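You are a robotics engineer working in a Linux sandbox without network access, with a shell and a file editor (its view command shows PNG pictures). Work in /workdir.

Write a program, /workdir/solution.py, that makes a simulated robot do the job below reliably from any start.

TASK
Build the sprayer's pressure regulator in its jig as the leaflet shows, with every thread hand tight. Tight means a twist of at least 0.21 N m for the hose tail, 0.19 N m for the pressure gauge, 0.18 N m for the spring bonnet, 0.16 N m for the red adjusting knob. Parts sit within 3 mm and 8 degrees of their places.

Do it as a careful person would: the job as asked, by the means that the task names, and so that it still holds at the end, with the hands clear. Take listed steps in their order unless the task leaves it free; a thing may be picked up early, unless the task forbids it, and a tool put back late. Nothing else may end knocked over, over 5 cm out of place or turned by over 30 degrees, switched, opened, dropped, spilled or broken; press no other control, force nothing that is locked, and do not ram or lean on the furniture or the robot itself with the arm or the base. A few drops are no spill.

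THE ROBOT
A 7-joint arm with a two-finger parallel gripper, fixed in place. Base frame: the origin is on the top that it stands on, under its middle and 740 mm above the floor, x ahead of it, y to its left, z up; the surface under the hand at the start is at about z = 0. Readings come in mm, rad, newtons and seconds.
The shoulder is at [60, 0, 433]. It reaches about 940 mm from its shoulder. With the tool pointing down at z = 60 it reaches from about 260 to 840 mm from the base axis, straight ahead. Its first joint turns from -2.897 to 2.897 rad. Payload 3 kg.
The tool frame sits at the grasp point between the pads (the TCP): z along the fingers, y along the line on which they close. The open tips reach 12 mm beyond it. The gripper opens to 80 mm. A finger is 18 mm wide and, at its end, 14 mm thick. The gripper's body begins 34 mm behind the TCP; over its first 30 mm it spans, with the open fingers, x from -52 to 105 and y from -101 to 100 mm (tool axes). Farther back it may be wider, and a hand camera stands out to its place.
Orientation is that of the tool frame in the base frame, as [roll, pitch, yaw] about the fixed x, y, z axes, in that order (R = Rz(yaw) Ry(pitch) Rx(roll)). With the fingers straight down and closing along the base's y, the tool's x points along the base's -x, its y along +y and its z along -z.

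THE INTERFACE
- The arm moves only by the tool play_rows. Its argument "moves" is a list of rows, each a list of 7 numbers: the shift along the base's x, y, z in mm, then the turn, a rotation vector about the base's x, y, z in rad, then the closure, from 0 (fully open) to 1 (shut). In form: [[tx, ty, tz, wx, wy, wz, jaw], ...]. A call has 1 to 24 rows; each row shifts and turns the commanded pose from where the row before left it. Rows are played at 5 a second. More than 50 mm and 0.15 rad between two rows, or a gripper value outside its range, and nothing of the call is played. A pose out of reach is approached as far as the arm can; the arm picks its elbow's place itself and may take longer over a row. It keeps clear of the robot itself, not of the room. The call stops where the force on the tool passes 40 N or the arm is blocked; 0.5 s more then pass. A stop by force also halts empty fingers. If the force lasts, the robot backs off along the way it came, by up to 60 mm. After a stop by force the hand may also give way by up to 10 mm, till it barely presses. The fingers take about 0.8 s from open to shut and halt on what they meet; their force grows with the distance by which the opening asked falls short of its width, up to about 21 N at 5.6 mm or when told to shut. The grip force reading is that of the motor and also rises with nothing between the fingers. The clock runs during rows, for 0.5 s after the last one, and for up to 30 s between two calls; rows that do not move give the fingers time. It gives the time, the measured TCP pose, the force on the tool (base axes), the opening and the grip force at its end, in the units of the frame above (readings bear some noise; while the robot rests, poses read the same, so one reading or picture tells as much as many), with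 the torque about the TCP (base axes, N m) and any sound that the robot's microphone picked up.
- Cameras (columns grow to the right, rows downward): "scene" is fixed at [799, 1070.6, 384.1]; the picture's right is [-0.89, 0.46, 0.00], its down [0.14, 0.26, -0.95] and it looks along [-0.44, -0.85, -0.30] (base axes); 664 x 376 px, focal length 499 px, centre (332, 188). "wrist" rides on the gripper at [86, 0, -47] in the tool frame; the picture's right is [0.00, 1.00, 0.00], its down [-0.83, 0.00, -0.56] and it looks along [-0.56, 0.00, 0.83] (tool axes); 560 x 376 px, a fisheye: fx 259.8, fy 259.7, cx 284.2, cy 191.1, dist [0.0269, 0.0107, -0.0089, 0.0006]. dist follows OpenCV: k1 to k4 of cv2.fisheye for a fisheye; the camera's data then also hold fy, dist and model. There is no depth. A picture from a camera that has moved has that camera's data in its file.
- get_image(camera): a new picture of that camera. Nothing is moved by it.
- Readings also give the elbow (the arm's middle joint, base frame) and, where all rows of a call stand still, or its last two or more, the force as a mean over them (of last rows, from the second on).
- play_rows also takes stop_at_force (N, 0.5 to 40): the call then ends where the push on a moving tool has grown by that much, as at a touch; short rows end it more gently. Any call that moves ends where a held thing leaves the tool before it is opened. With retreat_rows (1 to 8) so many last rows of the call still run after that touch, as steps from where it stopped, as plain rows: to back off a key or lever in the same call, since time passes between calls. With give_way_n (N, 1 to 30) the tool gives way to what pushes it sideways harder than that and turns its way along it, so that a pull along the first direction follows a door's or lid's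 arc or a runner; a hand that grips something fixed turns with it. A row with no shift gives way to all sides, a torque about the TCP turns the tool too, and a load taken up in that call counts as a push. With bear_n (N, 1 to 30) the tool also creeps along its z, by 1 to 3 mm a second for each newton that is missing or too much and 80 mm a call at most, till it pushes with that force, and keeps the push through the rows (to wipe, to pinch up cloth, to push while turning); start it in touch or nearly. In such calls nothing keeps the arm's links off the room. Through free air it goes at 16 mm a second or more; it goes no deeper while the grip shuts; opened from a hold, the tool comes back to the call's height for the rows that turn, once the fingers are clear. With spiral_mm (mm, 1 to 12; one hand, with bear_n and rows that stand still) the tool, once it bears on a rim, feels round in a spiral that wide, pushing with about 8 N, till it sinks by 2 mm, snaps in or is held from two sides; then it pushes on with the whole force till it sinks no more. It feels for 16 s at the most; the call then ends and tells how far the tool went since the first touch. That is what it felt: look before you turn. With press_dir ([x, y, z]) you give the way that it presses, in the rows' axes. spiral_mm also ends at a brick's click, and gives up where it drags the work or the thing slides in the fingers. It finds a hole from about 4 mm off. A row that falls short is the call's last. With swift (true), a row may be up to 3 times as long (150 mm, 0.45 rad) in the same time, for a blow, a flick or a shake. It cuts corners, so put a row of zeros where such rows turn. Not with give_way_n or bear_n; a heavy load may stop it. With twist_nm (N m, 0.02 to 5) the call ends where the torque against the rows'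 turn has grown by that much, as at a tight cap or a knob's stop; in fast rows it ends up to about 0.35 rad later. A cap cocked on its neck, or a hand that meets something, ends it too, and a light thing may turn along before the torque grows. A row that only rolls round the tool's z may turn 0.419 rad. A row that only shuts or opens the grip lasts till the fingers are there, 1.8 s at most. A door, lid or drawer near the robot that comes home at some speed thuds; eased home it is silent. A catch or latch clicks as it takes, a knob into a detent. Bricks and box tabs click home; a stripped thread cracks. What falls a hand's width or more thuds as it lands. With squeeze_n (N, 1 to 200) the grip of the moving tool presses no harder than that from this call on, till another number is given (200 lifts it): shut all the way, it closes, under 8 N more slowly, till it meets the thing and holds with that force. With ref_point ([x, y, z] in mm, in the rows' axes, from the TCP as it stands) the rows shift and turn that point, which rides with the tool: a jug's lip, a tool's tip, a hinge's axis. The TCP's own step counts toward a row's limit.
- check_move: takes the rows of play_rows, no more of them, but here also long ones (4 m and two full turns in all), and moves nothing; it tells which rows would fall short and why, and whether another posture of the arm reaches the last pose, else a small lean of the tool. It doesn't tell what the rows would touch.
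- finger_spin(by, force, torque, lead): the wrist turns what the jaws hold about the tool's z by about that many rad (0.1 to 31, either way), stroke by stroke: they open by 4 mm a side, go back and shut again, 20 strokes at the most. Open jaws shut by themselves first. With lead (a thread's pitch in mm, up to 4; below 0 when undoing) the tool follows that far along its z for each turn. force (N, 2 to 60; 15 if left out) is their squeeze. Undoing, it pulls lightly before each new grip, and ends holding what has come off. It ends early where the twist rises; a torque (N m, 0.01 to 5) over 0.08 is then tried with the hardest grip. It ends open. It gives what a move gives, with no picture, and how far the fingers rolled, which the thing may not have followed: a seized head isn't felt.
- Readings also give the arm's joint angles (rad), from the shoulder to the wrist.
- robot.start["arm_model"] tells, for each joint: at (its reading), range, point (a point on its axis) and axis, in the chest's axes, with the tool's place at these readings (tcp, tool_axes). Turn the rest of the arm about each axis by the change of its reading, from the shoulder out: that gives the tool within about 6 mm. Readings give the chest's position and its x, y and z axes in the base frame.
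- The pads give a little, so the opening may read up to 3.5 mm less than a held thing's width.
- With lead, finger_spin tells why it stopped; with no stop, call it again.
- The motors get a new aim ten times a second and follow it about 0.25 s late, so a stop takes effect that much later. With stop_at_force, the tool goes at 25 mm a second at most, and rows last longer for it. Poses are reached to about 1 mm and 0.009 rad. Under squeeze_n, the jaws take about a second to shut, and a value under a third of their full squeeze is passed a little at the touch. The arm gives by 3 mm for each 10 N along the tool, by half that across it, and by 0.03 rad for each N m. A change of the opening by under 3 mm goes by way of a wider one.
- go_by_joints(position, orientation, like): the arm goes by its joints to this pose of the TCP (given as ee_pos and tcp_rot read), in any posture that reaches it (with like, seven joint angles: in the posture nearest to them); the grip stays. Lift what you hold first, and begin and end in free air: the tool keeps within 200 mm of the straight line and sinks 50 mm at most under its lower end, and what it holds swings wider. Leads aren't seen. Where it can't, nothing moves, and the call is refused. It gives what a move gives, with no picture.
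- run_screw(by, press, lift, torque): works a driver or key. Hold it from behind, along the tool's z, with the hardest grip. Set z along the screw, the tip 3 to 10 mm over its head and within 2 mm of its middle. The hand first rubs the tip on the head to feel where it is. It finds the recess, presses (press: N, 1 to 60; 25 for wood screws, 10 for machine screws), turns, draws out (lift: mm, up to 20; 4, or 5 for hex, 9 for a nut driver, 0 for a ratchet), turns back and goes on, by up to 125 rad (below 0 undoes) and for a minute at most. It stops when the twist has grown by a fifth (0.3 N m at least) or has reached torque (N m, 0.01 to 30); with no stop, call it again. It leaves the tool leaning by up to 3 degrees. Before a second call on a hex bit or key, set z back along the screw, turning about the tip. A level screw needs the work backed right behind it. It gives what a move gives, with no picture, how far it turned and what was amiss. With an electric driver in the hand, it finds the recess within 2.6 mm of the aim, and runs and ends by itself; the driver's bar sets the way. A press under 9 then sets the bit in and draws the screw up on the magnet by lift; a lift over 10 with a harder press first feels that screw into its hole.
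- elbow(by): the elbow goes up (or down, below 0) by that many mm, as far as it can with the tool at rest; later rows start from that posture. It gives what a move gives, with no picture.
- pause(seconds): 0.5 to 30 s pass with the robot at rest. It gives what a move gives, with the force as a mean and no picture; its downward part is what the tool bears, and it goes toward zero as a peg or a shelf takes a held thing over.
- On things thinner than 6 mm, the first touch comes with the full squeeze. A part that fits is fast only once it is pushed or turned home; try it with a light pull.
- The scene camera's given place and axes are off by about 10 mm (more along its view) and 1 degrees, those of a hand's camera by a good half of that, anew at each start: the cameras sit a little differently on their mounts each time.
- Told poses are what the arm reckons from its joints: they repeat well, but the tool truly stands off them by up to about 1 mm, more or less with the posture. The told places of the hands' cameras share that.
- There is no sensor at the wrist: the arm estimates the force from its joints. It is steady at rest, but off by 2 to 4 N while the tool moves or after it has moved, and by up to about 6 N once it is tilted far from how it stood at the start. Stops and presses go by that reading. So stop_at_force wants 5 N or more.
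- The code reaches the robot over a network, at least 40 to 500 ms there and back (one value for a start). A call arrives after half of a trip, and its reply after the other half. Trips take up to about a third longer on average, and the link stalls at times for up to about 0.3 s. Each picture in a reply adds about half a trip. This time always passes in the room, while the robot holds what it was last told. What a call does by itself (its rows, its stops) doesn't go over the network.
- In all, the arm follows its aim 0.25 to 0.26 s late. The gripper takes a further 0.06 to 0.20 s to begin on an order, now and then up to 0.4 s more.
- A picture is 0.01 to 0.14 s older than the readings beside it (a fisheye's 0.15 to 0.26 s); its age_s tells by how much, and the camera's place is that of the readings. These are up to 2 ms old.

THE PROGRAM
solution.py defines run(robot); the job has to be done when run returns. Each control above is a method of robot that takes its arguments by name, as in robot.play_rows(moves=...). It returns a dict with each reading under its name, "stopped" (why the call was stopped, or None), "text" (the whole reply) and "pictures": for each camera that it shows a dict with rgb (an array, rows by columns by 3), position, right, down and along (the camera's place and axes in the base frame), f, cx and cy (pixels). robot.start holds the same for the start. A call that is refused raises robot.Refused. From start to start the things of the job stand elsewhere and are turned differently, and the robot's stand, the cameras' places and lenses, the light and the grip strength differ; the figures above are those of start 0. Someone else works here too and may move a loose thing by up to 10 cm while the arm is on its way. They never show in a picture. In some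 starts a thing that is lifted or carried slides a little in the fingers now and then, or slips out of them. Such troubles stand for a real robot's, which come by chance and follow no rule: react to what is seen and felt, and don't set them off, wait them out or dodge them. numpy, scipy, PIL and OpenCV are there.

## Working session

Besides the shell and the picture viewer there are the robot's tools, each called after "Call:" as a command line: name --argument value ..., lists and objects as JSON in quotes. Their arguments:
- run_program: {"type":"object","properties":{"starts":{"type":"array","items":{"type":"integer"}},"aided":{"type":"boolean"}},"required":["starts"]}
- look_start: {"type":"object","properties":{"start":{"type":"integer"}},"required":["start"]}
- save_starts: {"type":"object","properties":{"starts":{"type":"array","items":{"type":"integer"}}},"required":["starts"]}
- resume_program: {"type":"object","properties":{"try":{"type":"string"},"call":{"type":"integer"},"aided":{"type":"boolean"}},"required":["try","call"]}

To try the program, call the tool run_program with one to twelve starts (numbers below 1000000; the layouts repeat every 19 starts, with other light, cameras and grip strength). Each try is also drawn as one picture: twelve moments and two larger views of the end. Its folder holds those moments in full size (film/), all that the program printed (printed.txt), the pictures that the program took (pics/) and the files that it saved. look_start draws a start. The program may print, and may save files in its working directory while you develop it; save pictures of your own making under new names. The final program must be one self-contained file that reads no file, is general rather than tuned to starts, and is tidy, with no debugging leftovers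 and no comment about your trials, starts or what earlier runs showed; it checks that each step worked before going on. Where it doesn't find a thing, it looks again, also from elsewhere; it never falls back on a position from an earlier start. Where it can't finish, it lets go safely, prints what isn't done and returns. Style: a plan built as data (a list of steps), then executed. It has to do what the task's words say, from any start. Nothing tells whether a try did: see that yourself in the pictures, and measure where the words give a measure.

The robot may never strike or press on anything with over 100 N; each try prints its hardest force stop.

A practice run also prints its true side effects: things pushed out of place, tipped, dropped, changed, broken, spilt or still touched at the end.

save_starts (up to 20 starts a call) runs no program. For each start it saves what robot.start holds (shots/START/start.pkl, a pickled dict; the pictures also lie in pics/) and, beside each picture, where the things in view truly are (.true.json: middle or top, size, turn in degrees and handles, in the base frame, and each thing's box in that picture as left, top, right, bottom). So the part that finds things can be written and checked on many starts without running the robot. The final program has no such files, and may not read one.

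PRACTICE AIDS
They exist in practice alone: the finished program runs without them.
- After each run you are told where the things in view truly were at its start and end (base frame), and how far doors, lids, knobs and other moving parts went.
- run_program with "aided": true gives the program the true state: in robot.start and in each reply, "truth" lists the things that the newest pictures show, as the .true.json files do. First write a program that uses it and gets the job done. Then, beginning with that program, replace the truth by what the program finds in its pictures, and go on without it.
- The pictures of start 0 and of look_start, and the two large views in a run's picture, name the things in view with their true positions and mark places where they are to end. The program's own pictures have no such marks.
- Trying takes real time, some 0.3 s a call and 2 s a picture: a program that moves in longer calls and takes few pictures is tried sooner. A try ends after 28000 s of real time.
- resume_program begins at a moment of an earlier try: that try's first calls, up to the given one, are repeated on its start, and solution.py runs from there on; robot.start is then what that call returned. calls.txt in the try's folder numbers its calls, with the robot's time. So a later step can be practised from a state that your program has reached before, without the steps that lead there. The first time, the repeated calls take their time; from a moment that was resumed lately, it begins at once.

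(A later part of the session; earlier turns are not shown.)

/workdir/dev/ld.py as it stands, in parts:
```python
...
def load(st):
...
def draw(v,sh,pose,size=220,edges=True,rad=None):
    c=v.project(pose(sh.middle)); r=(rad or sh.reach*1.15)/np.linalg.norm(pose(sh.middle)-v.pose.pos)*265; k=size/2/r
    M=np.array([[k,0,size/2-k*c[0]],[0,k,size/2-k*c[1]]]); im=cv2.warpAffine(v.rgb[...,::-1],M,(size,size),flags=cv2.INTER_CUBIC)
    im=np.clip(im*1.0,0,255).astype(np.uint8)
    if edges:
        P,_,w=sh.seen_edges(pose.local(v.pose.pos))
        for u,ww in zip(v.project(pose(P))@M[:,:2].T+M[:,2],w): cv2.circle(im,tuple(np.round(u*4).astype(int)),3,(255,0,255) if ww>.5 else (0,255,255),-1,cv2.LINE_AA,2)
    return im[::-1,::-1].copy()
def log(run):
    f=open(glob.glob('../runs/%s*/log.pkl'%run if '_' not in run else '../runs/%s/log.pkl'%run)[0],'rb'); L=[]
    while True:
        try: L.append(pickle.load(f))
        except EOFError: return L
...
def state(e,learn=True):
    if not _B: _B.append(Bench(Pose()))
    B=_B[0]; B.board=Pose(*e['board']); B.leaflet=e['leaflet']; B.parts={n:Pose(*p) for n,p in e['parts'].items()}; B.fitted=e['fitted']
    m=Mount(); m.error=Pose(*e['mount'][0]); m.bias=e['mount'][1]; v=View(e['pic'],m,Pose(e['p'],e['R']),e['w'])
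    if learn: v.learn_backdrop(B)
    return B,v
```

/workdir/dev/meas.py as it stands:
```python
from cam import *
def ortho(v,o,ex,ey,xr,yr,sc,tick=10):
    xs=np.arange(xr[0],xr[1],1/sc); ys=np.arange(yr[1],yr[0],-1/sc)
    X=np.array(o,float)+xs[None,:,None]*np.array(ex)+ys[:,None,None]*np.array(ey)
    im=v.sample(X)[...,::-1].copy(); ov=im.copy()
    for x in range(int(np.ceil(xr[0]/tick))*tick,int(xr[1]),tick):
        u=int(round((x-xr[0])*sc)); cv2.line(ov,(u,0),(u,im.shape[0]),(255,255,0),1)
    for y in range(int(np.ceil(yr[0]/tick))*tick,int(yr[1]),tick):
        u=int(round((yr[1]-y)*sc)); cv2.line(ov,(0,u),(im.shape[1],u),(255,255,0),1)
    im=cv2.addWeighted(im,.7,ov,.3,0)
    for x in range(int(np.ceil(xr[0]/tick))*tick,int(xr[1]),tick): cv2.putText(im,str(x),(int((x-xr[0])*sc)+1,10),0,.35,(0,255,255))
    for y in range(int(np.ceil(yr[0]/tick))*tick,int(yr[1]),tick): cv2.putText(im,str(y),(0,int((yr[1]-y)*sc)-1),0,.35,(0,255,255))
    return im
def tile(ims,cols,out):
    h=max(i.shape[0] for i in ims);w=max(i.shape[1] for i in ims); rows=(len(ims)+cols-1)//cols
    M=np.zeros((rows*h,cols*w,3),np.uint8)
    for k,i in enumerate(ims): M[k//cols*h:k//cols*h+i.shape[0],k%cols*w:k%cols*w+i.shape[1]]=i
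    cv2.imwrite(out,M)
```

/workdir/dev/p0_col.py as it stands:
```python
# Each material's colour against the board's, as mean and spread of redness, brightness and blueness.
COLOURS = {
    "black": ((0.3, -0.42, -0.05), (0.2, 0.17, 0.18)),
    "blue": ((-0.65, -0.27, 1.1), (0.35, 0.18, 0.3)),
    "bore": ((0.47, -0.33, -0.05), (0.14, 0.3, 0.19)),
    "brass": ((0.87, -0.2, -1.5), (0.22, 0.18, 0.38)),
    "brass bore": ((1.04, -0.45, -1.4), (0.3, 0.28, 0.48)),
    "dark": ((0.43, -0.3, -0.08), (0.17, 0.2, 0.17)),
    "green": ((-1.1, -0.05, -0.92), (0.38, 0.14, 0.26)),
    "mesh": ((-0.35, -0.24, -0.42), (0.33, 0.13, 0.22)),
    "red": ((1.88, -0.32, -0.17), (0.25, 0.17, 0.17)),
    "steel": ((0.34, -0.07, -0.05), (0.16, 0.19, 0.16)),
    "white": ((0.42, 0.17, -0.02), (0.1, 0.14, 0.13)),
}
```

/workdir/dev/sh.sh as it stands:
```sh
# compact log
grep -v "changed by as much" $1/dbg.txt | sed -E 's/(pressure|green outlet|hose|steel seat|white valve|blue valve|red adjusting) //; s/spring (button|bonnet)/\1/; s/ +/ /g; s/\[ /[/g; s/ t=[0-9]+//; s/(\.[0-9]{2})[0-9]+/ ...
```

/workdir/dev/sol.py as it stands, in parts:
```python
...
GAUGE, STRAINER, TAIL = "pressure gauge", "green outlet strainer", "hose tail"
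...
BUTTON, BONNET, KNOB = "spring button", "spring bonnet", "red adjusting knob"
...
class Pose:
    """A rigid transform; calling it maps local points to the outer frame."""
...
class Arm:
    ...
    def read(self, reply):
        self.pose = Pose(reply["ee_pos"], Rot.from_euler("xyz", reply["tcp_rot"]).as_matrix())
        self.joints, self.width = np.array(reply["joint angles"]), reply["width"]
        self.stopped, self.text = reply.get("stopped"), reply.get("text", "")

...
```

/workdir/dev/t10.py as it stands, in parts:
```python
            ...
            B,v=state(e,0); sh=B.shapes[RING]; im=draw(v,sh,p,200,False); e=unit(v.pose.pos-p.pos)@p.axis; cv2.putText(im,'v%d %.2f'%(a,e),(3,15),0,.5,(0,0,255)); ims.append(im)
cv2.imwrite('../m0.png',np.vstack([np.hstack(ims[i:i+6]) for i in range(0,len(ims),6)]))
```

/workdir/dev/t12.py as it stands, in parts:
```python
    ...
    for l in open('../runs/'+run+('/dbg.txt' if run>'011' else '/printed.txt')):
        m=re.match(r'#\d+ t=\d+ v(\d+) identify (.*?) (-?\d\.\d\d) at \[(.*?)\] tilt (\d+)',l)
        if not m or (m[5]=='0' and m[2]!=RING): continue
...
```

Call:
run_program --starts '[60,63,67,68,69,72,74,75]' --aided true

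```text
start 60: the program ran to its end; ended at 1562 s after 566 calls; force stops 0; side effects: none; picture: runs/014_start60/film.png
truly, at the start (base frame, mm): steel seat ring middle [368.0, 44.0, 20.0], turned 174.0 degrees; white valve poppet middle [627.0, 103.0, 29.0], turned 75.0 degrees; blue valve spring middle [725.0, 203.0, 29.0], turned 7.0 degrees; spring button middle [561.0, 116.0, 22.0], turned 55.0 degrees; green outlet strainer middle [370.0, 197.0, 26.0], turned 146.0 degrees; hose tail middle [612.0, 407.0, 38.0], turned 174.0 degrees; pressure gauge middle [361.0, 271.0, 20.0], turned 164.0 degrees; spring bonnet middle [427.0, 223.0, 47.0], turned -103.0 degrees; red adjusting knob middle [481.0, 41.0, 33.0], turned 124.0 degrees; regulator body middle [482.0, 155.0, 39.0], turned -135.0 degrees; regulator board middle [481.0, 155.0, 16.0], turned -135.0 degrees
truly, at the end (base frame, mm): hose tail middle [517.0, 206.0, 72.0], turned -148.0 degrees; pressure gauge middle [430.0, 118.0, 63.0], turned -179.0 degrees; spring bonnet middle [474.0, 162.0, 85.0], turned -85.0 degrees; red adjusting knob middle [474.0, 162.0, 124.0], turned 21.0 degrees; regulator body middle [482.0, 154.0, 39.0], turned -135.0 degrees; regulator board middle [481.0, 155.0, 16.0], turned -135.0 degrees; regulator leaflet middle [652.0, -70.0, 133.0], turned -134.0 degrees
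Trying again, as the blue valve spring slipped out of the fingers.
Trying again, as the red adjusting knob got tight before it was home.
END fitted 9 real 1487 cpu 100 sim 1562 pics 112

start 63: the program ran to its end; ended at 3459 s after 1611 calls; force stops 0; side effects: none; picture: runs/014_start63/film.png
truly, at the start (base frame, mm): steel seat ring middle [611.0, 228.0, 20.0], turned 144.0 degrees; white valve poppet middle [703.0, 375.0, 29.0], turned 166.0 degrees; blue valve spring middle [410.0, 301.0, 29.0], turned 30.0 degrees; spring button middle [567.0, 524.0, 22.0], turned -94.0 degrees; green outlet strainer middle [511.0, 561.0, 12.0], turned -25.0 degrees; hose tail middle [395.0, 221.0, 38.0], turned 157.0 degrees; pressure gauge middle [610.0, 391.0, 34.0], turned -59.0 degrees; spring bonnet middle [530.0, 154.0, 47.0], turned -11.0 degrees; red adjusting knob middle [358.0, 342.0, 33.0], turned -132.0 degrees; regulator leaflet middle [707.0, 124.0, 133.0], turned -136.0 degrees; regulator body middle [482.0, 296.0, 39.0], turned -135.0 degrees; regulator board middle [481.0, 297.0, 16.0], turned -135.0 degrees
truly, at the end (base frame, mm): hose tail middle [518.0, 348.0, 72.0], turned 76.0 degrees; pressure gauge middle [430.0, 260.0, 63.0], turned 119.0 degrees; spring bonnet middle [484.0, 301.0, 90.0], turned 53.0 degrees; red adjusting knob middle [358.0, 342.0, 33.0], turned -132.0 degrees; regulator body middle [482.0, 296.0, 39.0], turned -135.0 degrees; regulator board middle [481.0, 297.0, 16.0], turned -135.0 degrees; regulator leaflet middle [707.0, 124.0, 133.0], turned -136.0 degrees
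Trying again, as the pressure gauge got tight before it was home.
Trying again, as the hose tail got tight before it was home.
Trying again, as the steel seat ring slipped out of the fingers.
Trying again, as the white valve poppet slipped out of the fingers.
Trying again, as the blue valve spring is no longer where it was.
Trying again, as the spring button slipped out of the fingers.
Trying again, as the spring bonnet slipped out of the fingers.
Trying again, as the spring bonnet is nowhere to be seen.
Trying again, as the spring bonnet is nowhere to be seen.
Trying again, as the spring bonnet is nowhere to be seen.
Trying again, as the spring bonnet is nowhere to be seen.
Trying again, as the spring bonnet is nowhere to be seen.
Trying again, as the spring bonnet is nowhere to be seen.
Trying again, as the spring bonnet is nowhere to be seen.
Trying again, as the spring bonnet is nowhere to be seen.
Trying again, as the spring bonnet is nowhere to be seen.
Stopped, as the spring bonnet is nowhere to be seen. Not fitted: spring bonnet, red adjusting knob.
END fitted 7 real 2688 cpu 507 sim 3459 pics 441

start 67: the program ran to its end; ended at 1923 s after 770 calls; force stops 0; side effects: none; picture: runs/014_start67/film.png
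truly, at the start (base frame, mm): steel seat ring middle [307.0, 171.0, 20.0], turned -103.0 degrees; white valve poppet middle [392.0, 134.0, 29.0], turned -171.0 degrees; blue valve spring middle [274.0, 388.0, 29.0], turned -91.0 degrees; spring button middle [283.0, 218.0, 22.0], turned -82.0 degrees; green outlet strainer middle [358.0, 399.0, 26.0], turned 140.0 degrees; hose tail middle [301.0, 454.0, 24.0], turned -180.0 degrees; pressure gauge middle [643.0, 182.0, 34.0], turned -166.0 degrees; spring bonnet middle [613.0, 410.0, 47.0], turned -10.0 degrees; red adjusting knob middle [513.0, 207.0, 33.0], turned -14.0 degrees; regulator body middle [400.0, 281.0, 39.0], turned 0.0 degrees; regulator board middle [400.0, 280.0, 16.0], turned 0.0 degrees; regulator leaflet middle [400.0, 560.0, 133.0], turned 0.0 degrees
truly, at the end (base frame, mm): hose tail middle [338.0, 269.0, 72.0], turned 39.0 degrees; pressure gauge middle [462.0, 270.0, 63.0], turned -129.0 degrees; spring bonnet middle [400.0, 270.0, 85.0], turned -5.0 degrees; red adjusting knob middle [400.0, 270.0, 124.0], turned -14.0 degrees; regulator body middle [400.0, 281.0, 39.0], turned 0.0 degrees; regulator board middle [400.0, 280.0, 16.0], turned 0.0 degrees; regulator leaflet middle [400.0, 560.0, 133.0], turned 0.0 degrees
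Trying again, as the green outlet strainer slipped out of the fingers.
Trying again, as the hose tail got tight before it was home.
Trying again, as the blue valve spring slipped out of the fingers.
Trying again, as the red adjusting knob slipped out of the fingers.
END fitted 9 real 1729 cpu 149 sim 1923 pics 160

start 68: the program ran to its end; ended at 2276 s after 922 calls; force stops 0; side effects: none; picture: runs/014_start68/film.png
truly, at the start (base frame, mm): steel seat ring middle [356.0, 765.0, 20.0], turned 116.0 degrees; white valve poppet middle [369.0, 707.0, 29.0], turned 53.0 degrees; blue valve spring middle [65.0, 547.0, 15.0], turned 103.0 degrees; spring button middle [67.0, 704.0, 8.0], turned 62.0 degrees; green outlet strainer middle [305.0, 567.0, 26.0], turned 65.0 degrees; hose tail middle [179.0, 768.0, 38.0], turned -125.0 degrees; pressure gauge middle [141.0, 511.0, 34.0], turned -132.0 degrees; spring bonnet middle [300.0, 282.0, 47.0], turned 99.0 degrees; red adjusting knob middle [316.0, 501.0, 33.0], turned 145.0 degrees
truly, at the end (base frame, mm): hose tail middle [220.0, 612.0, 72.0], turned -56.0 degrees; pressure gauge middle [220.0, 488.0, 63.0], turned 91.0 degrees; spring bonnet middle [220.0, 550.0, 85.0], turned 168.0 degrees; red adjusting knob middle [220.0, 550.0, 124.0], turned 51.0 degrees; regulator body middle [231.0, 550.0, 39.0], turned -90.0 degrees; regulator board middle [230.0, 550.0, 16.0], turned -90.0 degrees; regulator leaflet middle [510.0, 510.0, 133.0], turned -89.0 degrees
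Trying again, as the pressure gauge got tight before it was home.
Trying again, as the green outlet strainer slipped out of the fingers.
Trying again, as the hose tail slipped out of the fingers.
Trying again, as the steel seat ring slipped out of the fingers.
Trying again, as the white valve poppet slipped out of the fingers.
Trying again, as the blue valve spring slipped out of the fingers.
Trying again, as the spring button is no longer where it was.
Trying again, as the red adjusting knob slipped out of the fingers.
END fitted 9 real 1840 cpu 163 sim 2276 pics 200

start 69: the program ran to its end; ended at 2098 s after 909 calls; force stops 0; side effects: none; picture: runs/014_start69/film.png
truly, at the start (base frame, mm): steel seat ring middle [491.0, 293.0, 20.0], turned -150.0 degrees; white valve poppet middle [334.0, 299.0, 29.0], turned 178.0 degrees; blue valve spring middle [560.0, 327.0, 29.0], turned -123.0 degrees; spring button middle [366.0, 34.0, 22.0], turned 113.0 degrees; green outlet strainer middle [274.0, 114.0, 26.0], turned 38.0 degrees; hose tail middle [324.0, 41.0, 38.0], turned 96.0 degrees; pressure gauge middle [640.0, 191.0, 34.0], turned 56.0 degrees; spring bonnet middle [509.0, 98.0, 47.0], turned 9.0 degrees; red adjusting knob middle [496.0, 21.0, 19.0], turned -30.0 degrees; regulator body middle [500.0, 181.0, 39.0], turned 0.0 degrees; regulator leaflet middle [497.0, 458.0, 133.0], turned 0.0 degrees; regulator board middle [500.0, 180.0, 16.0], turned 0.0 degrees
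truly, at the end (base frame, mm): hose tail middle [438.0, 169.0, 72.0], turned 110.0 degrees; pressure gauge middle [562.0, 169.0, 63.0], turned 141.0 degrees; spring bonnet middle [500.0, 169.0, 85.0], turned -41.0 degrees; red adjusting knob middle [500.0, 169.0, 124.0], turned -4.0 degrees; regulator body middle [500.0, 181.0, 39.0], turned 0.0 degrees; regulator board middle [500.0, 180.0, 16.0], turned 0.0 degrees; regulator leaflet middle [497.0, 458.0, 133.0], turned 0.0 degrees
Trying again, as the pressure gauge slipped out of the fingers.
Trying again, as the green outlet strainer slipped out of the fingers.
Trying again, as the hose tail slipped out of the fingers.
Trying again, as the white valve poppet slipped out of the fingers.
Trying again, as the spring button slipped out of the fingers.
Trying again, as the red adjusting knob got tight before it was home.
END fitted 9 real 1808 cpu 200 sim 2098 pics 198

start 72: the program ran to its end; ended at 1676 s after 804 calls; force stops 0; side effects: none; picture: runs/014_start72/film.png
truly, at the start (base frame, mm): steel seat ring middle [579.0, 73.0, 20.0], turned -10.0 degrees; white valve poppet middle [620.0, 430.0, 29.0], turned -74.0 degrees; blue valve spring middle [406.0, 239.0, 15.0], turned 2.0 degrees; spring button middle [564.0, 401.0, 8.0], turned -59.0 degrees; green outlet strainer middle [688.0, 426.0, 26.0], turned 74.0 degrees; hose tail middle [770.0, 327.0, 38.0], turned 27.0 degrees; pressure gauge middle [727.0, 240.0, 34.0], turned 48.0 degrees; spring bonnet middle [499.0, 344.0, 33.0], turned 145.0 degrees; red adjusting knob middle [296.0, 28.0, 33.0], turned -91.0 degrees; regulator body middle [552.0, 155.0, 39.0], turned -135.0 degrees; regulator board middle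 [552.0, 155.0, 16.0], turned -135.0 degrees; regulator leaflet middle [799.0, 15.0, 133.0], turned -136.0 degrees
truly, at the end (base frame, mm): hose tail middle [588.0, 206.0, 72.0], turned 112.0 degrees; pressure gauge middle [501.0, 118.0, 63.0], turned 129.0 degrees; spring bonnet middle [544.0, 162.0, 85.0], turned 161.0 degrees; red adjusting knob middle [544.0, 162.0, 124.0], turned 86.0 degrees; regulator body middle [552.0, 154.0, 39.0], turned -135.0 degrees; regulator board middle [552.0, 155.0, 16.0], turned -135.0 degrees; regulator leaflet middle [799.0, 15.0, 133.0], turned -136.0 degrees
Trying again, as the green outlet strainer slipped out of the fingers.
Trying again, as the hose tail slipped out of the fingers.
Trying again, as the white valve poppet slipped out of the fingers.
Trying again, as the red adjusting knob slipped out of the fingers.
END fitted 9 real 1677 cpu 297 sim 1676 pics 173

start 74: the program ran to its end; ended at 2150 s after 1225 calls; force stops 0; side effects: none; picture: runs/014_start74/film.png
truly, at the start (base frame, mm): steel seat ring middle [384.0, 292.0, 10.0], turned 32.0 degrees; white valve poppet middle [507.0, 310.0, 29.0], turned -109.0 degrees; blue valve spring middle [528.0, 119.0, 29.0], turned 172.0 degrees; spring button middle [625.0, 525.0, 8.0], turned -127.0 degrees; green outlet strainer middle [746.0, 402.0, 26.0], turned 97.0 degrees; hose tail middle [601.0, 68.0, 38.0], turned 87.0 degrees; pressure gauge middle [461.0, 143.0, 34.0], turned 74.0 degrees; spring bonnet middle [402.0, 201.0, 47.0], turned 5.0 degrees; red adjusting knob middle [293.0, 71.0, 33.0], turned -56.0 degrees; regulator leaflet middle [759.0, 34.0, 133.0], turned -135.0 degrees; regulator body middle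 [552.0, 225.0, 39.0], turned -135.0 degrees; regulator board middle [552.0, 226.0, 16.0], turned -135.0 degrees
truly, at the end (base frame, mm): steel seat ring middle [384.0, 292.0, 10.0], turned 32.0 degrees; white valve poppet middle [507.0, 310.0, 29.0], turned -109.0 degrees; blue valve spring middle [528.0, 119.0, 29.0], turned 172.0 degrees; spring button middle [625.0, 525.0, 8.0], turned -127.0 degrees; green outlet strainer middle [588.0, 277.0, 54.0], turned -89.0 degrees; hose tail middle [598.0, 236.0, 38.0], turned 155.0 degrees; pressure gauge middle [501.0, 189.0, 63.0], turned -104.0 degrees; spring bonnet middle [402.0, 201.0, 47.0], turned 5.0 degrees; red adjusting knob middle [293.0, 71.0, 33.0], turned -56.0 degrees; regulator body middle [552.0, 225.0, 39.0], turned -135.0 degrees; regulator board middle [552.0, 226.0, 16.0], turned -135.0 degrees; regulator leaflet middle [759.0, 34.0, 133.0], turned -135.0 degrees
Trying again, as the pressure gauge got tight before it was home.
Trying again, as the green outlet strainer slipped out of the fingers.
Trying again, as the hose tail slipped out of the fingers.
Trying again, as the hose tail is nowhere to be seen.
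Trying again, as the hose tail is nowhere to be seen.
Trying again, as the hose tail is nowhere to be seen.
Trying again, as the hose tail is nowhere to be seen.
Trying again, as the hose tail is nowhere to be seen.
Trying again, as the hose tail is nowhere to be seen.
Trying again, as the hose tail is nowhere to be seen.
Trying again, as the hose tail is nowhere to be seen.
Trying again, as the hose tail is nowhere to be seen.
Stopped, as the hose tail is nowhere to be seen. Not fitted: hose tail, steel seat ring, white valve poppet, blue valve spring, spring button, spring bonnet, red adjusting knob.
END fitted 2 real 1893 cpu 348 sim 2150 pics 382

start 75: the program ran to its end; ended at 2203 s after 1027 calls; force stops 0; side effects: none; picture: runs/014_start75/film.png
truly, at the start (base frame, mm): steel seat ring middle [322.0, 0.0, 20.0], turned -171.0 degrees; white valve poppet middle [325.0, 194.0, 29.0], turned 95.0 degrees; blue valve spring middle [323.0, 271.0, 29.0], turned 100.0 degrees; spring button middle [286.0, 4.0, 22.0], turned 105.0 degrees; green outlet strainer middle [400.0, 195.0, 26.0], turned -49.0 degrees; hose tail middle [387.0, 6.0, 38.0], turned 13.0 degrees; pressure gauge middle [529.0, 251.0, 34.0], turned 49.0 degrees; spring bonnet middle [511.0, 47.0, 47.0], turned -6.0 degrees; red adjusting knob middle [679.0, 86.0, 33.0], turned 26.0 degrees; regulator body middle [450.0, 131.0, 39.0], turned 0.0 degrees; regulator board middle [450.0, 130.0, 16.0], turned 0.0 degrees; regulator leaflet middle [482.0, 413.0, 133.0], turned 0.0 degrees
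truly, at the end (base frame, mm): hose tail middle [388.0, 119.0, 72.0], turned 37.0 degrees; pressure gauge middle [512.0, 120.0, 63.0], turned 103.0 degrees; spring bonnet middle [450.0, 120.0, 85.0], turned -86.0 degrees; red adjusting knob middle [450.0, 120.0, 124.0], turned -11.0 degrees; regulator body middle [450.0, 131.0, 39.0], turned 0.0 degrees; regulator board middle [450.0, 130.0, 16.0], turned 0.0 degrees; regulator leaflet middle [482.0, 413.0, 133.0], turned 0.0 degrees
Trying again, as the pressure gauge slipped out of the fingers.
Trying again, as the green outlet strainer slipped out of the fingers.
Trying again, as the hose tail slipped out of the fingers.
Trying again, as the steel seat ring slipped out of the fingers.
Trying again, as the white valve poppet slipped out of the fingers.
Trying again, as the blue valve spring slipped out of the fingers.
Trying again, as the blue valve spring is no longer where it was.
Trying again, as the spring bonnet got tight before it was home.
Trying again, as the red adjusting knob slipped out of the fingers.
END fitted 9 real 2012 cpu 217 sim 2203 pics 231
```

```bash
cd /workdir/runs; sh ../dev/sh.sh 014_start63 | grep -A14 "DROP bonnet" | grep -v POSTURE | cut -c1-140;  sh ../dev/sh.sh 014_start74 | grep -A14 "DROP tail" | grep -v POSTURE| cut -c1-140; cd ../dev; cat > t17.py <<'E'
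from ld import *
import re
ims=[]
for run,n in (('014_start63',BONNET),('014_start74',TAIL)):
    txt=open('../runs/%s/dbg.txt'%run).read(); txt=txt[txt.index('DROP '+n):]; ks=[int(k) for k in re.findall(r' v(\d+) identify',txt)][:2]
    f=open('../runs/%s/log.pkl'%run,'rb'); L=[pickle.load(f) for _ in range(ks[-1]+30)]
    pickle.dump((L[ks[0]-3:],),open('/tmp/%s.pkl'%run,'wb'))
    c=np.array(L[-1]['truth'][n]['centre'],float)
    ims.append(np.hstack([draw(state(e,0)[1],_s,Pose(c-_s.middle),300,False,60) for k in ks[-1:] for e in L[k-3:k] for _s in [state(e,0)[0].shapes[n]]]))
cv2.imwrite('../m0.png',np.vstack(ims))
E
python t17.py
```

```text
DROP bonnet [-0. -10. 111.]
Trying again, as the bonnet slipped out of the fingers.
#758 v164 inspect bonnet 0.60 False (want 58) at [-0.3 -10.1 97. ] tilt 0 (err [-10.8 3.2 7.7] T 18)
#767 v167 identify bonnet 0.06 at [-4.4 -5.4 97. ] tilt 0 (err [-4.5 2.9 7.7] T 18)
Trying again, as the bonnet is nowhere to be seen.
#844 v192 inspect bonnet 0.23 False (want 58) at [-0.3 -10.1 97. ] tilt 0 (err [-10.8 3.2 7.7] T 18) [12s]
#853 v195 identify bonnet 0.14 at [-15.1 3.9 83.6] tilt 85 (err [9.6 3.9 -5.7] T 18)
Trying again, as the bonnet is nowhere to be seen.
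#930 v220 inspect bonnet 0.22 False (want 58) at [-0.3 -10.1 97. ] tilt 0 (err [-10.8 3.2 7.7] T 18) [10s]
#939 v223 identify bonnet 0.11 at [-2.1 -5. 97.1] tilt 0 (err [-5.8 0.9 7.8] T 18)
Trying again, as the bonnet is nowhere to be seen.
DROP tail [-40. 25. 90.]
Trying again, as the tail slipped out of the fingers.
#230 v51 inspect tail 0.71 False (want 53) at [-62.4 -9.9 82. ] tilt 0 (err [-9.4 41. 44.3] T 0)
#239 v54 identify tail 0.17 at [-43.7 -3.2 68.8] tilt 118 (err [-17.9 23.2 31.1] T 0)
#257 v60 identify tail 0.28 at [-39.6 24.9 51. ] tilt 0 (err [-1. 0.4 13.3] T 0)
Trying again, as the tail is nowhere to be seen.
#323 v82 inspect tail 0.42 False (want 53) at [-62.4 -9.9 82. ] tilt 0 (err [-9.4 41. 44.3] T 0) [11s]
#332 v85 identify tail 0.12 at [-58.5 2.9 57.3] tilt 90 (err [-3.2 29.3 19.6] T 0)
#350 v91 identify tail 0.29 at [-39.8 24.6 51. ] tilt 0 (err [-1.1 0.6 13.3] T 0)
Trying again, as the tail is nowhere to be seen.
#416 v113 inspect tail 0.46 False (want 53) at [-62.4 -9.9 82. ] tilt 0 (err [-9.4 41. 44.3] T 0) [11s]
#425 v116 identify tail 0.20 at [-56.7 11. 53.7] tilt 104 (err [1.2 22.2 16. ] T 0)
#443 v122 identify tail 0.29 at [-39.9 25.4 37.9] tilt 0 (err [-0.5 0.2 0.2] T 0)
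#509 v144 identify tail 0.31 at [-39.9 24.2 51. ] tilt 0 (err [-1.3 1. 13.3] T 0)
Trying again, as the tail is nowhere to be seen.
```

View /workdir/m0.png

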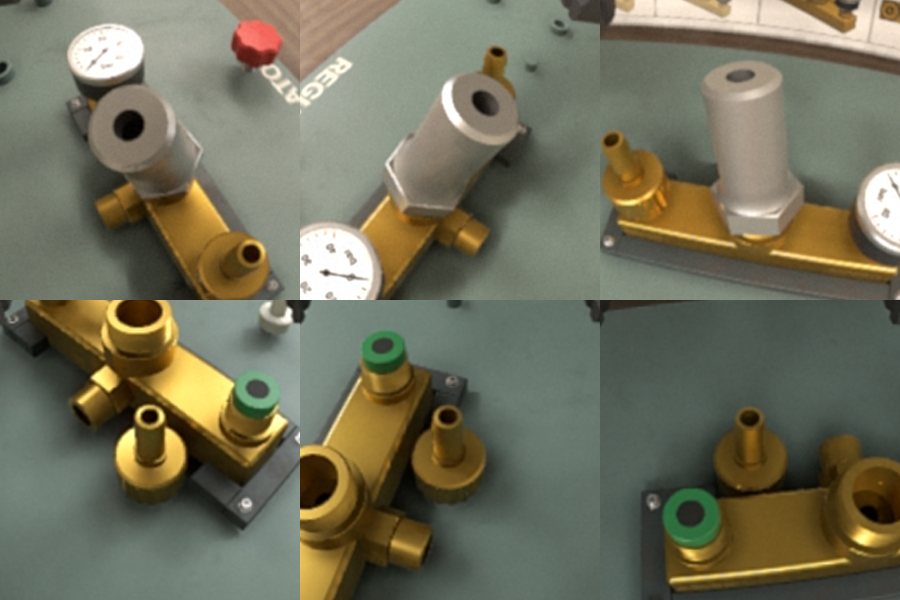

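```bash
cd /workdir/dev; cat mk.sh; sh mk.sh; wc sol.py; cat p0_head.py p0_plan.py p0_data.py; wc p*.py
```

```text
cd /workdir/dev; cat p0_head.py p0_plan.py p0_data.py p0_col.py p1_geom.py p2_vision.py p3_bench.py p3_find.py p4_arm.py p4_plan.py p5_job.py > sol.py
 1584  9447 80412 sol.py
"""Builds the sprayer's pressure regulator in its jig, in the order of the leaflet.

The wrist camera surveys the bench and calibrates itself. Every part is found by
fitting its turned outline to the pictures, taken with a grip that clears its
neighbours, set upright if it has fallen, put in its place, tightened and checked.
Lengths are in mm and angles in rad.
"""
from contextlib import suppress
from dataclasses import dataclass, field, replace
from functools import lru_cache, partial
from itertools import combinations, product

import cv2
import numpy as np
from scipy import ndimage
from scipy.optimize import least_squares
from scipy.sparse.csgraph import dijkstra
from scipy.spatial import ConvexHull
from scipy.spatial.transform import Rotation as Rot

GAUGE, STRAINER, TAIL = "pressure gauge", "green outlet strainer", "hose tail"
RING, POPPET, SPRING = "steel seat ring", "white valve poppet", "blue valve spring"
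BUTTON, BONNET, KNOB = "spring button", "spring bonnet", "red adjusting knob"

# The body's ports in the board's frame.
OUTLET, CHAMBER, GAUGE_PORT = (-62, -10), (0, -10), (62, -10)


@dataclass(frozen=True)
class Step:
    part: str
    port: tuple
    rests: float  # the height of the part's foot once it is set in
    early: float = 0  # how much higher it may be let go
    into: str = ""  # the part that guides it, if not the port
    tight: float = 0  # the height of its foot once it is screwed home
    twist: float = 0  # the least twist asked for, in N m


PLAN = [
    Step(GAUGE, GAUGE_PORT, rests=48, tight=43, twist=0.19),
    Step(STRAINER, OUTLET, rests=42, early=6),
    Step(TAIL, OUTLET, rests=53, tight=48, twist=0.21),
    Step(RING, CHAMBER, rests=44, early=16.5),
    Step(POPPET, CHAMBER, rests=49, early=4),
    Step(SPRING, CHAMBER, rests=65, early=4, into=POPPET),
    Step(BUTTON, CHAMBER, rests=88, early=3, into=SPRING),
    Step(BONNET, CHAMBER, rests=58, tight=52, twist=0.18),
    Step(KNOB, CHAMBER, rests=114.5, into=BONNET, tight=105, twist=0.16),
]
THREAD_PITCH = 1.5
TWIST_RESERVE = 0.1

# The parts as turned outlines: (radius, height, material of the stretch that ends there).
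OUTLINES = {
    BONNET: [(0, 10, ""), (11, 10, "bore"), (11, 0, "bore"), (19, 0, "steel"), (19, 12, "steel"),
             (14.5, 12, "steel"), (14.5, 64, "steel"), (12.6, 66, "steel"), (5.2, 66, "steel"),
             (5.2, 52, "bore"), (0, 52, "bore")],
    GAUGE: [(0, 0, ""), (6, 0, "brass"), (6, 12, "brass"), (7.5, 12, "brass"), (7.5, 19.5, "brass"),
            (20, 19.5, "black"), (20, 35.3, "black"), (21, 35.3, "steel"), (21, 39.3, "steel"),
            (19.5, 39.3, "white"), (0, 39.3, "white")],
    KNOB: [(0, 0, ""), (4.8, 0, "steel"), (4.8, 21, "steel"), (17.2, 21, "red"), (17.2, 35, "red"),
           (15.5, 37, "red"), (0, 37, "red")],
    TAIL: [(0, 15, ""), (10.3, 15, "brass bore"), (10.3, 0, "brass bore"), (15.3, 0, "brass"),
           (15.3, 18.8, "brass"), (6, 23, "brass"), (5.2, 48, "brass"), (3.5, 48, "brass"),
           (3.5, 40, "brass bore"), (0, 40, "brass bore")],
    SPRING: [(5.5, 29.3, ""), (5.5, 0, "blue"), (8.6, 0, "blue"), (8.6, 29.3, "blue"), (5.5, 29.3, "blue")],
    STRAINER: [(0, 0, ""), (5.6, 0, "mesh"), (5.6, 16, "mesh"), (8.8, 16, "green"), (8.8, 23, "green"),
               (4.6, 23, "green"), (0, 23, "black")],
    POPPET: [(0, 0, ""), (3.4, 0, "white"), (3.4, 6, "white"), (9.8, 7.6, "white"), (9.8, 15.7, "white"),
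             (4.8, 15.7, "white"), (4.8, 28.7, "white"), (3.6, 30, "white"), (0, 30, "white")],
    RING: [(4, 11, ""), (4, 1, "bore"), (5.2, 0, "steel"), (9.1, 0, "steel"), (9.8, 0.7, "steel"),
           (9.8, 11.3, "steel"), (9.1, 12, "steel"), (5.2, 12, "steel"), (4, 11, "steel")],
    BUTTON: [(0, 0, ""), (4.5, 0, "dark"), (4.5, 7, "dark"), (9.3, 7, "dark"), (9.3, 14.8, "dark"),
             (8.2, 16, "dark"), (0, 16, "dark")],
}

# Where each part can be held, the best place first: (from height, to height, width, best height of the TCP).
GRIP_BANDS = {
    BONNET: [(14, 64, 29, 52)],
    GAUGE: [(20, 39, 42, 32)],
    KNOB: [(21, 36, 35, 31)],
    TAIL: [(0, 19, 31, 20), (25, 48, 12, 42)],
    SPRING: [(0, 29, 17.5, 27)],
    STRAINER: [(16, 23, 18, 26)],
    POPPET: [(17, 29, 9.8, 30), (8, 16, 20, 20)],
    RING: [(0, 12, 20, 18)],
    BUTTON: [(7, 16, 19, 18)],
}
# The tilt from which a part with a wide foot rights itself.
SELF_RIGHTING = {BONNET: 0.3, TAIL: 0.4, RING: 0.6}
# The parts that are the same either way up.
REVERSIBLE = (RING, SPRING)
# The parts that can be taken for each other from afar.
DOUBLES = {RING: BUTTON, BUTTON: RING}

# The fixed things in the board's frame.
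PORTS = {
    OUTLET: [(10.2, 42, ""), (10.2, 58, "brass"), (6.2, 58, "brass"), (6.2, 42, "brass bore")],
    CHAMBER: [(16.5, 42, ""), (16.5, 52, "brass"), (14, 52, "brass"), (14, 64, "brass"), (10.1, 64, "brass"),
              (10.1, 42, "brass bore")],
    GAUGE_PORT: [(10.5, 42, ""), (10.5, 51, "brass"), (6.6, 51, "brass"), (6.6, 42, "brass bore")],
}
BOARD = ((-320, -150, -20), (320, 150, 14))
JIG = ((-89, -39, 0), (89, 21, 27))
LETTERING = ((-72, -146, 0), (72, -120, 15))
BODY = [((-76, -26, 0), (76, 6, 42)), ((-11, 0, 0), (11, 31, 42))]
PORT_TOPS = [((x - r, y - r, 0), (x + r, y + r, top)) for (x, y), r, top in
             [(OUTLET, 10, 58), (CHAMBER, 14, 64), (GAUGE_PORT, 10, 51)]]
HOLDERS = [((x - r, y - r, 0), (x + r, y + r, top)) for x, y, r, top in
           [(-215, 60, 10, 24), (-215, -10, 10, 25), (-215, -80, 8, 24), (-150, -10, 6, 25), (150, 55, 10, 25),
            (222, -5, 9, 32)]]

# The robot: its stand in the base frame, its hand in the tool frame.
SHOULDER = np.array([60, 0, 433])
STAND = [((-210, -138, 68), (152, 213, 100)), ((-90, -85, 0), (135, 85, 330)), ((-200, 135, 0), (-110, 225, 900))]
HAND = [((-24, -103, -105), (24, 103, -34)), ((-53, -19, -85), (-24, 19, -34)), ((24, -7, -95), (70, 7, -60)),
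        ((68, -19, -85), (115, 19, -39))]
WRIST = [((-47, -92, -140), (47, 47, -90)), ((-48, -48, -260), (48, 48, -140))]
CAMERA_MOUNT = np.array([86, 0, -48.6])
FINGER = [(9.5, 0, 14.5, -10, 12), (10.5, 6, 21, -20, -10), (11, 8, 28, -34, -20)]  # half depth, y from, to, z from, to
PAD_FRONT, PAD_TIP, PAD_THICKNESS = 9.0, 9.3, 9.4

# How far a guessed pose may be off: spreads of the three shifts and the three turns.
STANDING = (3, 3, 0.3, 1e-4, 1e-4, 1e-4)
RESTING = (3, 3, 0.3, 1e-4, 1e-4, 0.25)
FALLEN = (3, 3, 2, 0.25, 0.25, 0.25)
SEATED = (1.5, 1.5, 3, 0.06, 0.06, 1e-4)
# The ratings from which a sighting is believed, and from which it is worth a closer look.
SURE = {GAUGE: 0.33, BONNET: 0.36, KNOB: 0.33, SPRING: 0.42, STRAINER: 0.52, TAIL: 0.5, POPPET: 0.43, RING: 0.48,
        BUTTON: 0.48}
LIKELY = {name: 0.68 * rating for name, rating in SURE.items()}
SURE_IN_PORT = 0.27

HOVER = 45
MOST_SETBACKS, MOST_ROUNDS = 10, 100

   14    98   730 p0_col.py
   84   794  4762 p0_data.py
   20   113   765 p0_head.py
   33   182  1291 p0_plan.py
  207   979  8671 p1_geom.py
  277  1754 15055 p2_vision.py
   93   539  4619 p3_bench.py
  123   857  7545 p3_find.py
  105   536  4897 p4_arm.py
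  262  1918 15382 p4_plan.py
  366  1677 16695 p5_job.py
 1584  9447 80412 total
```

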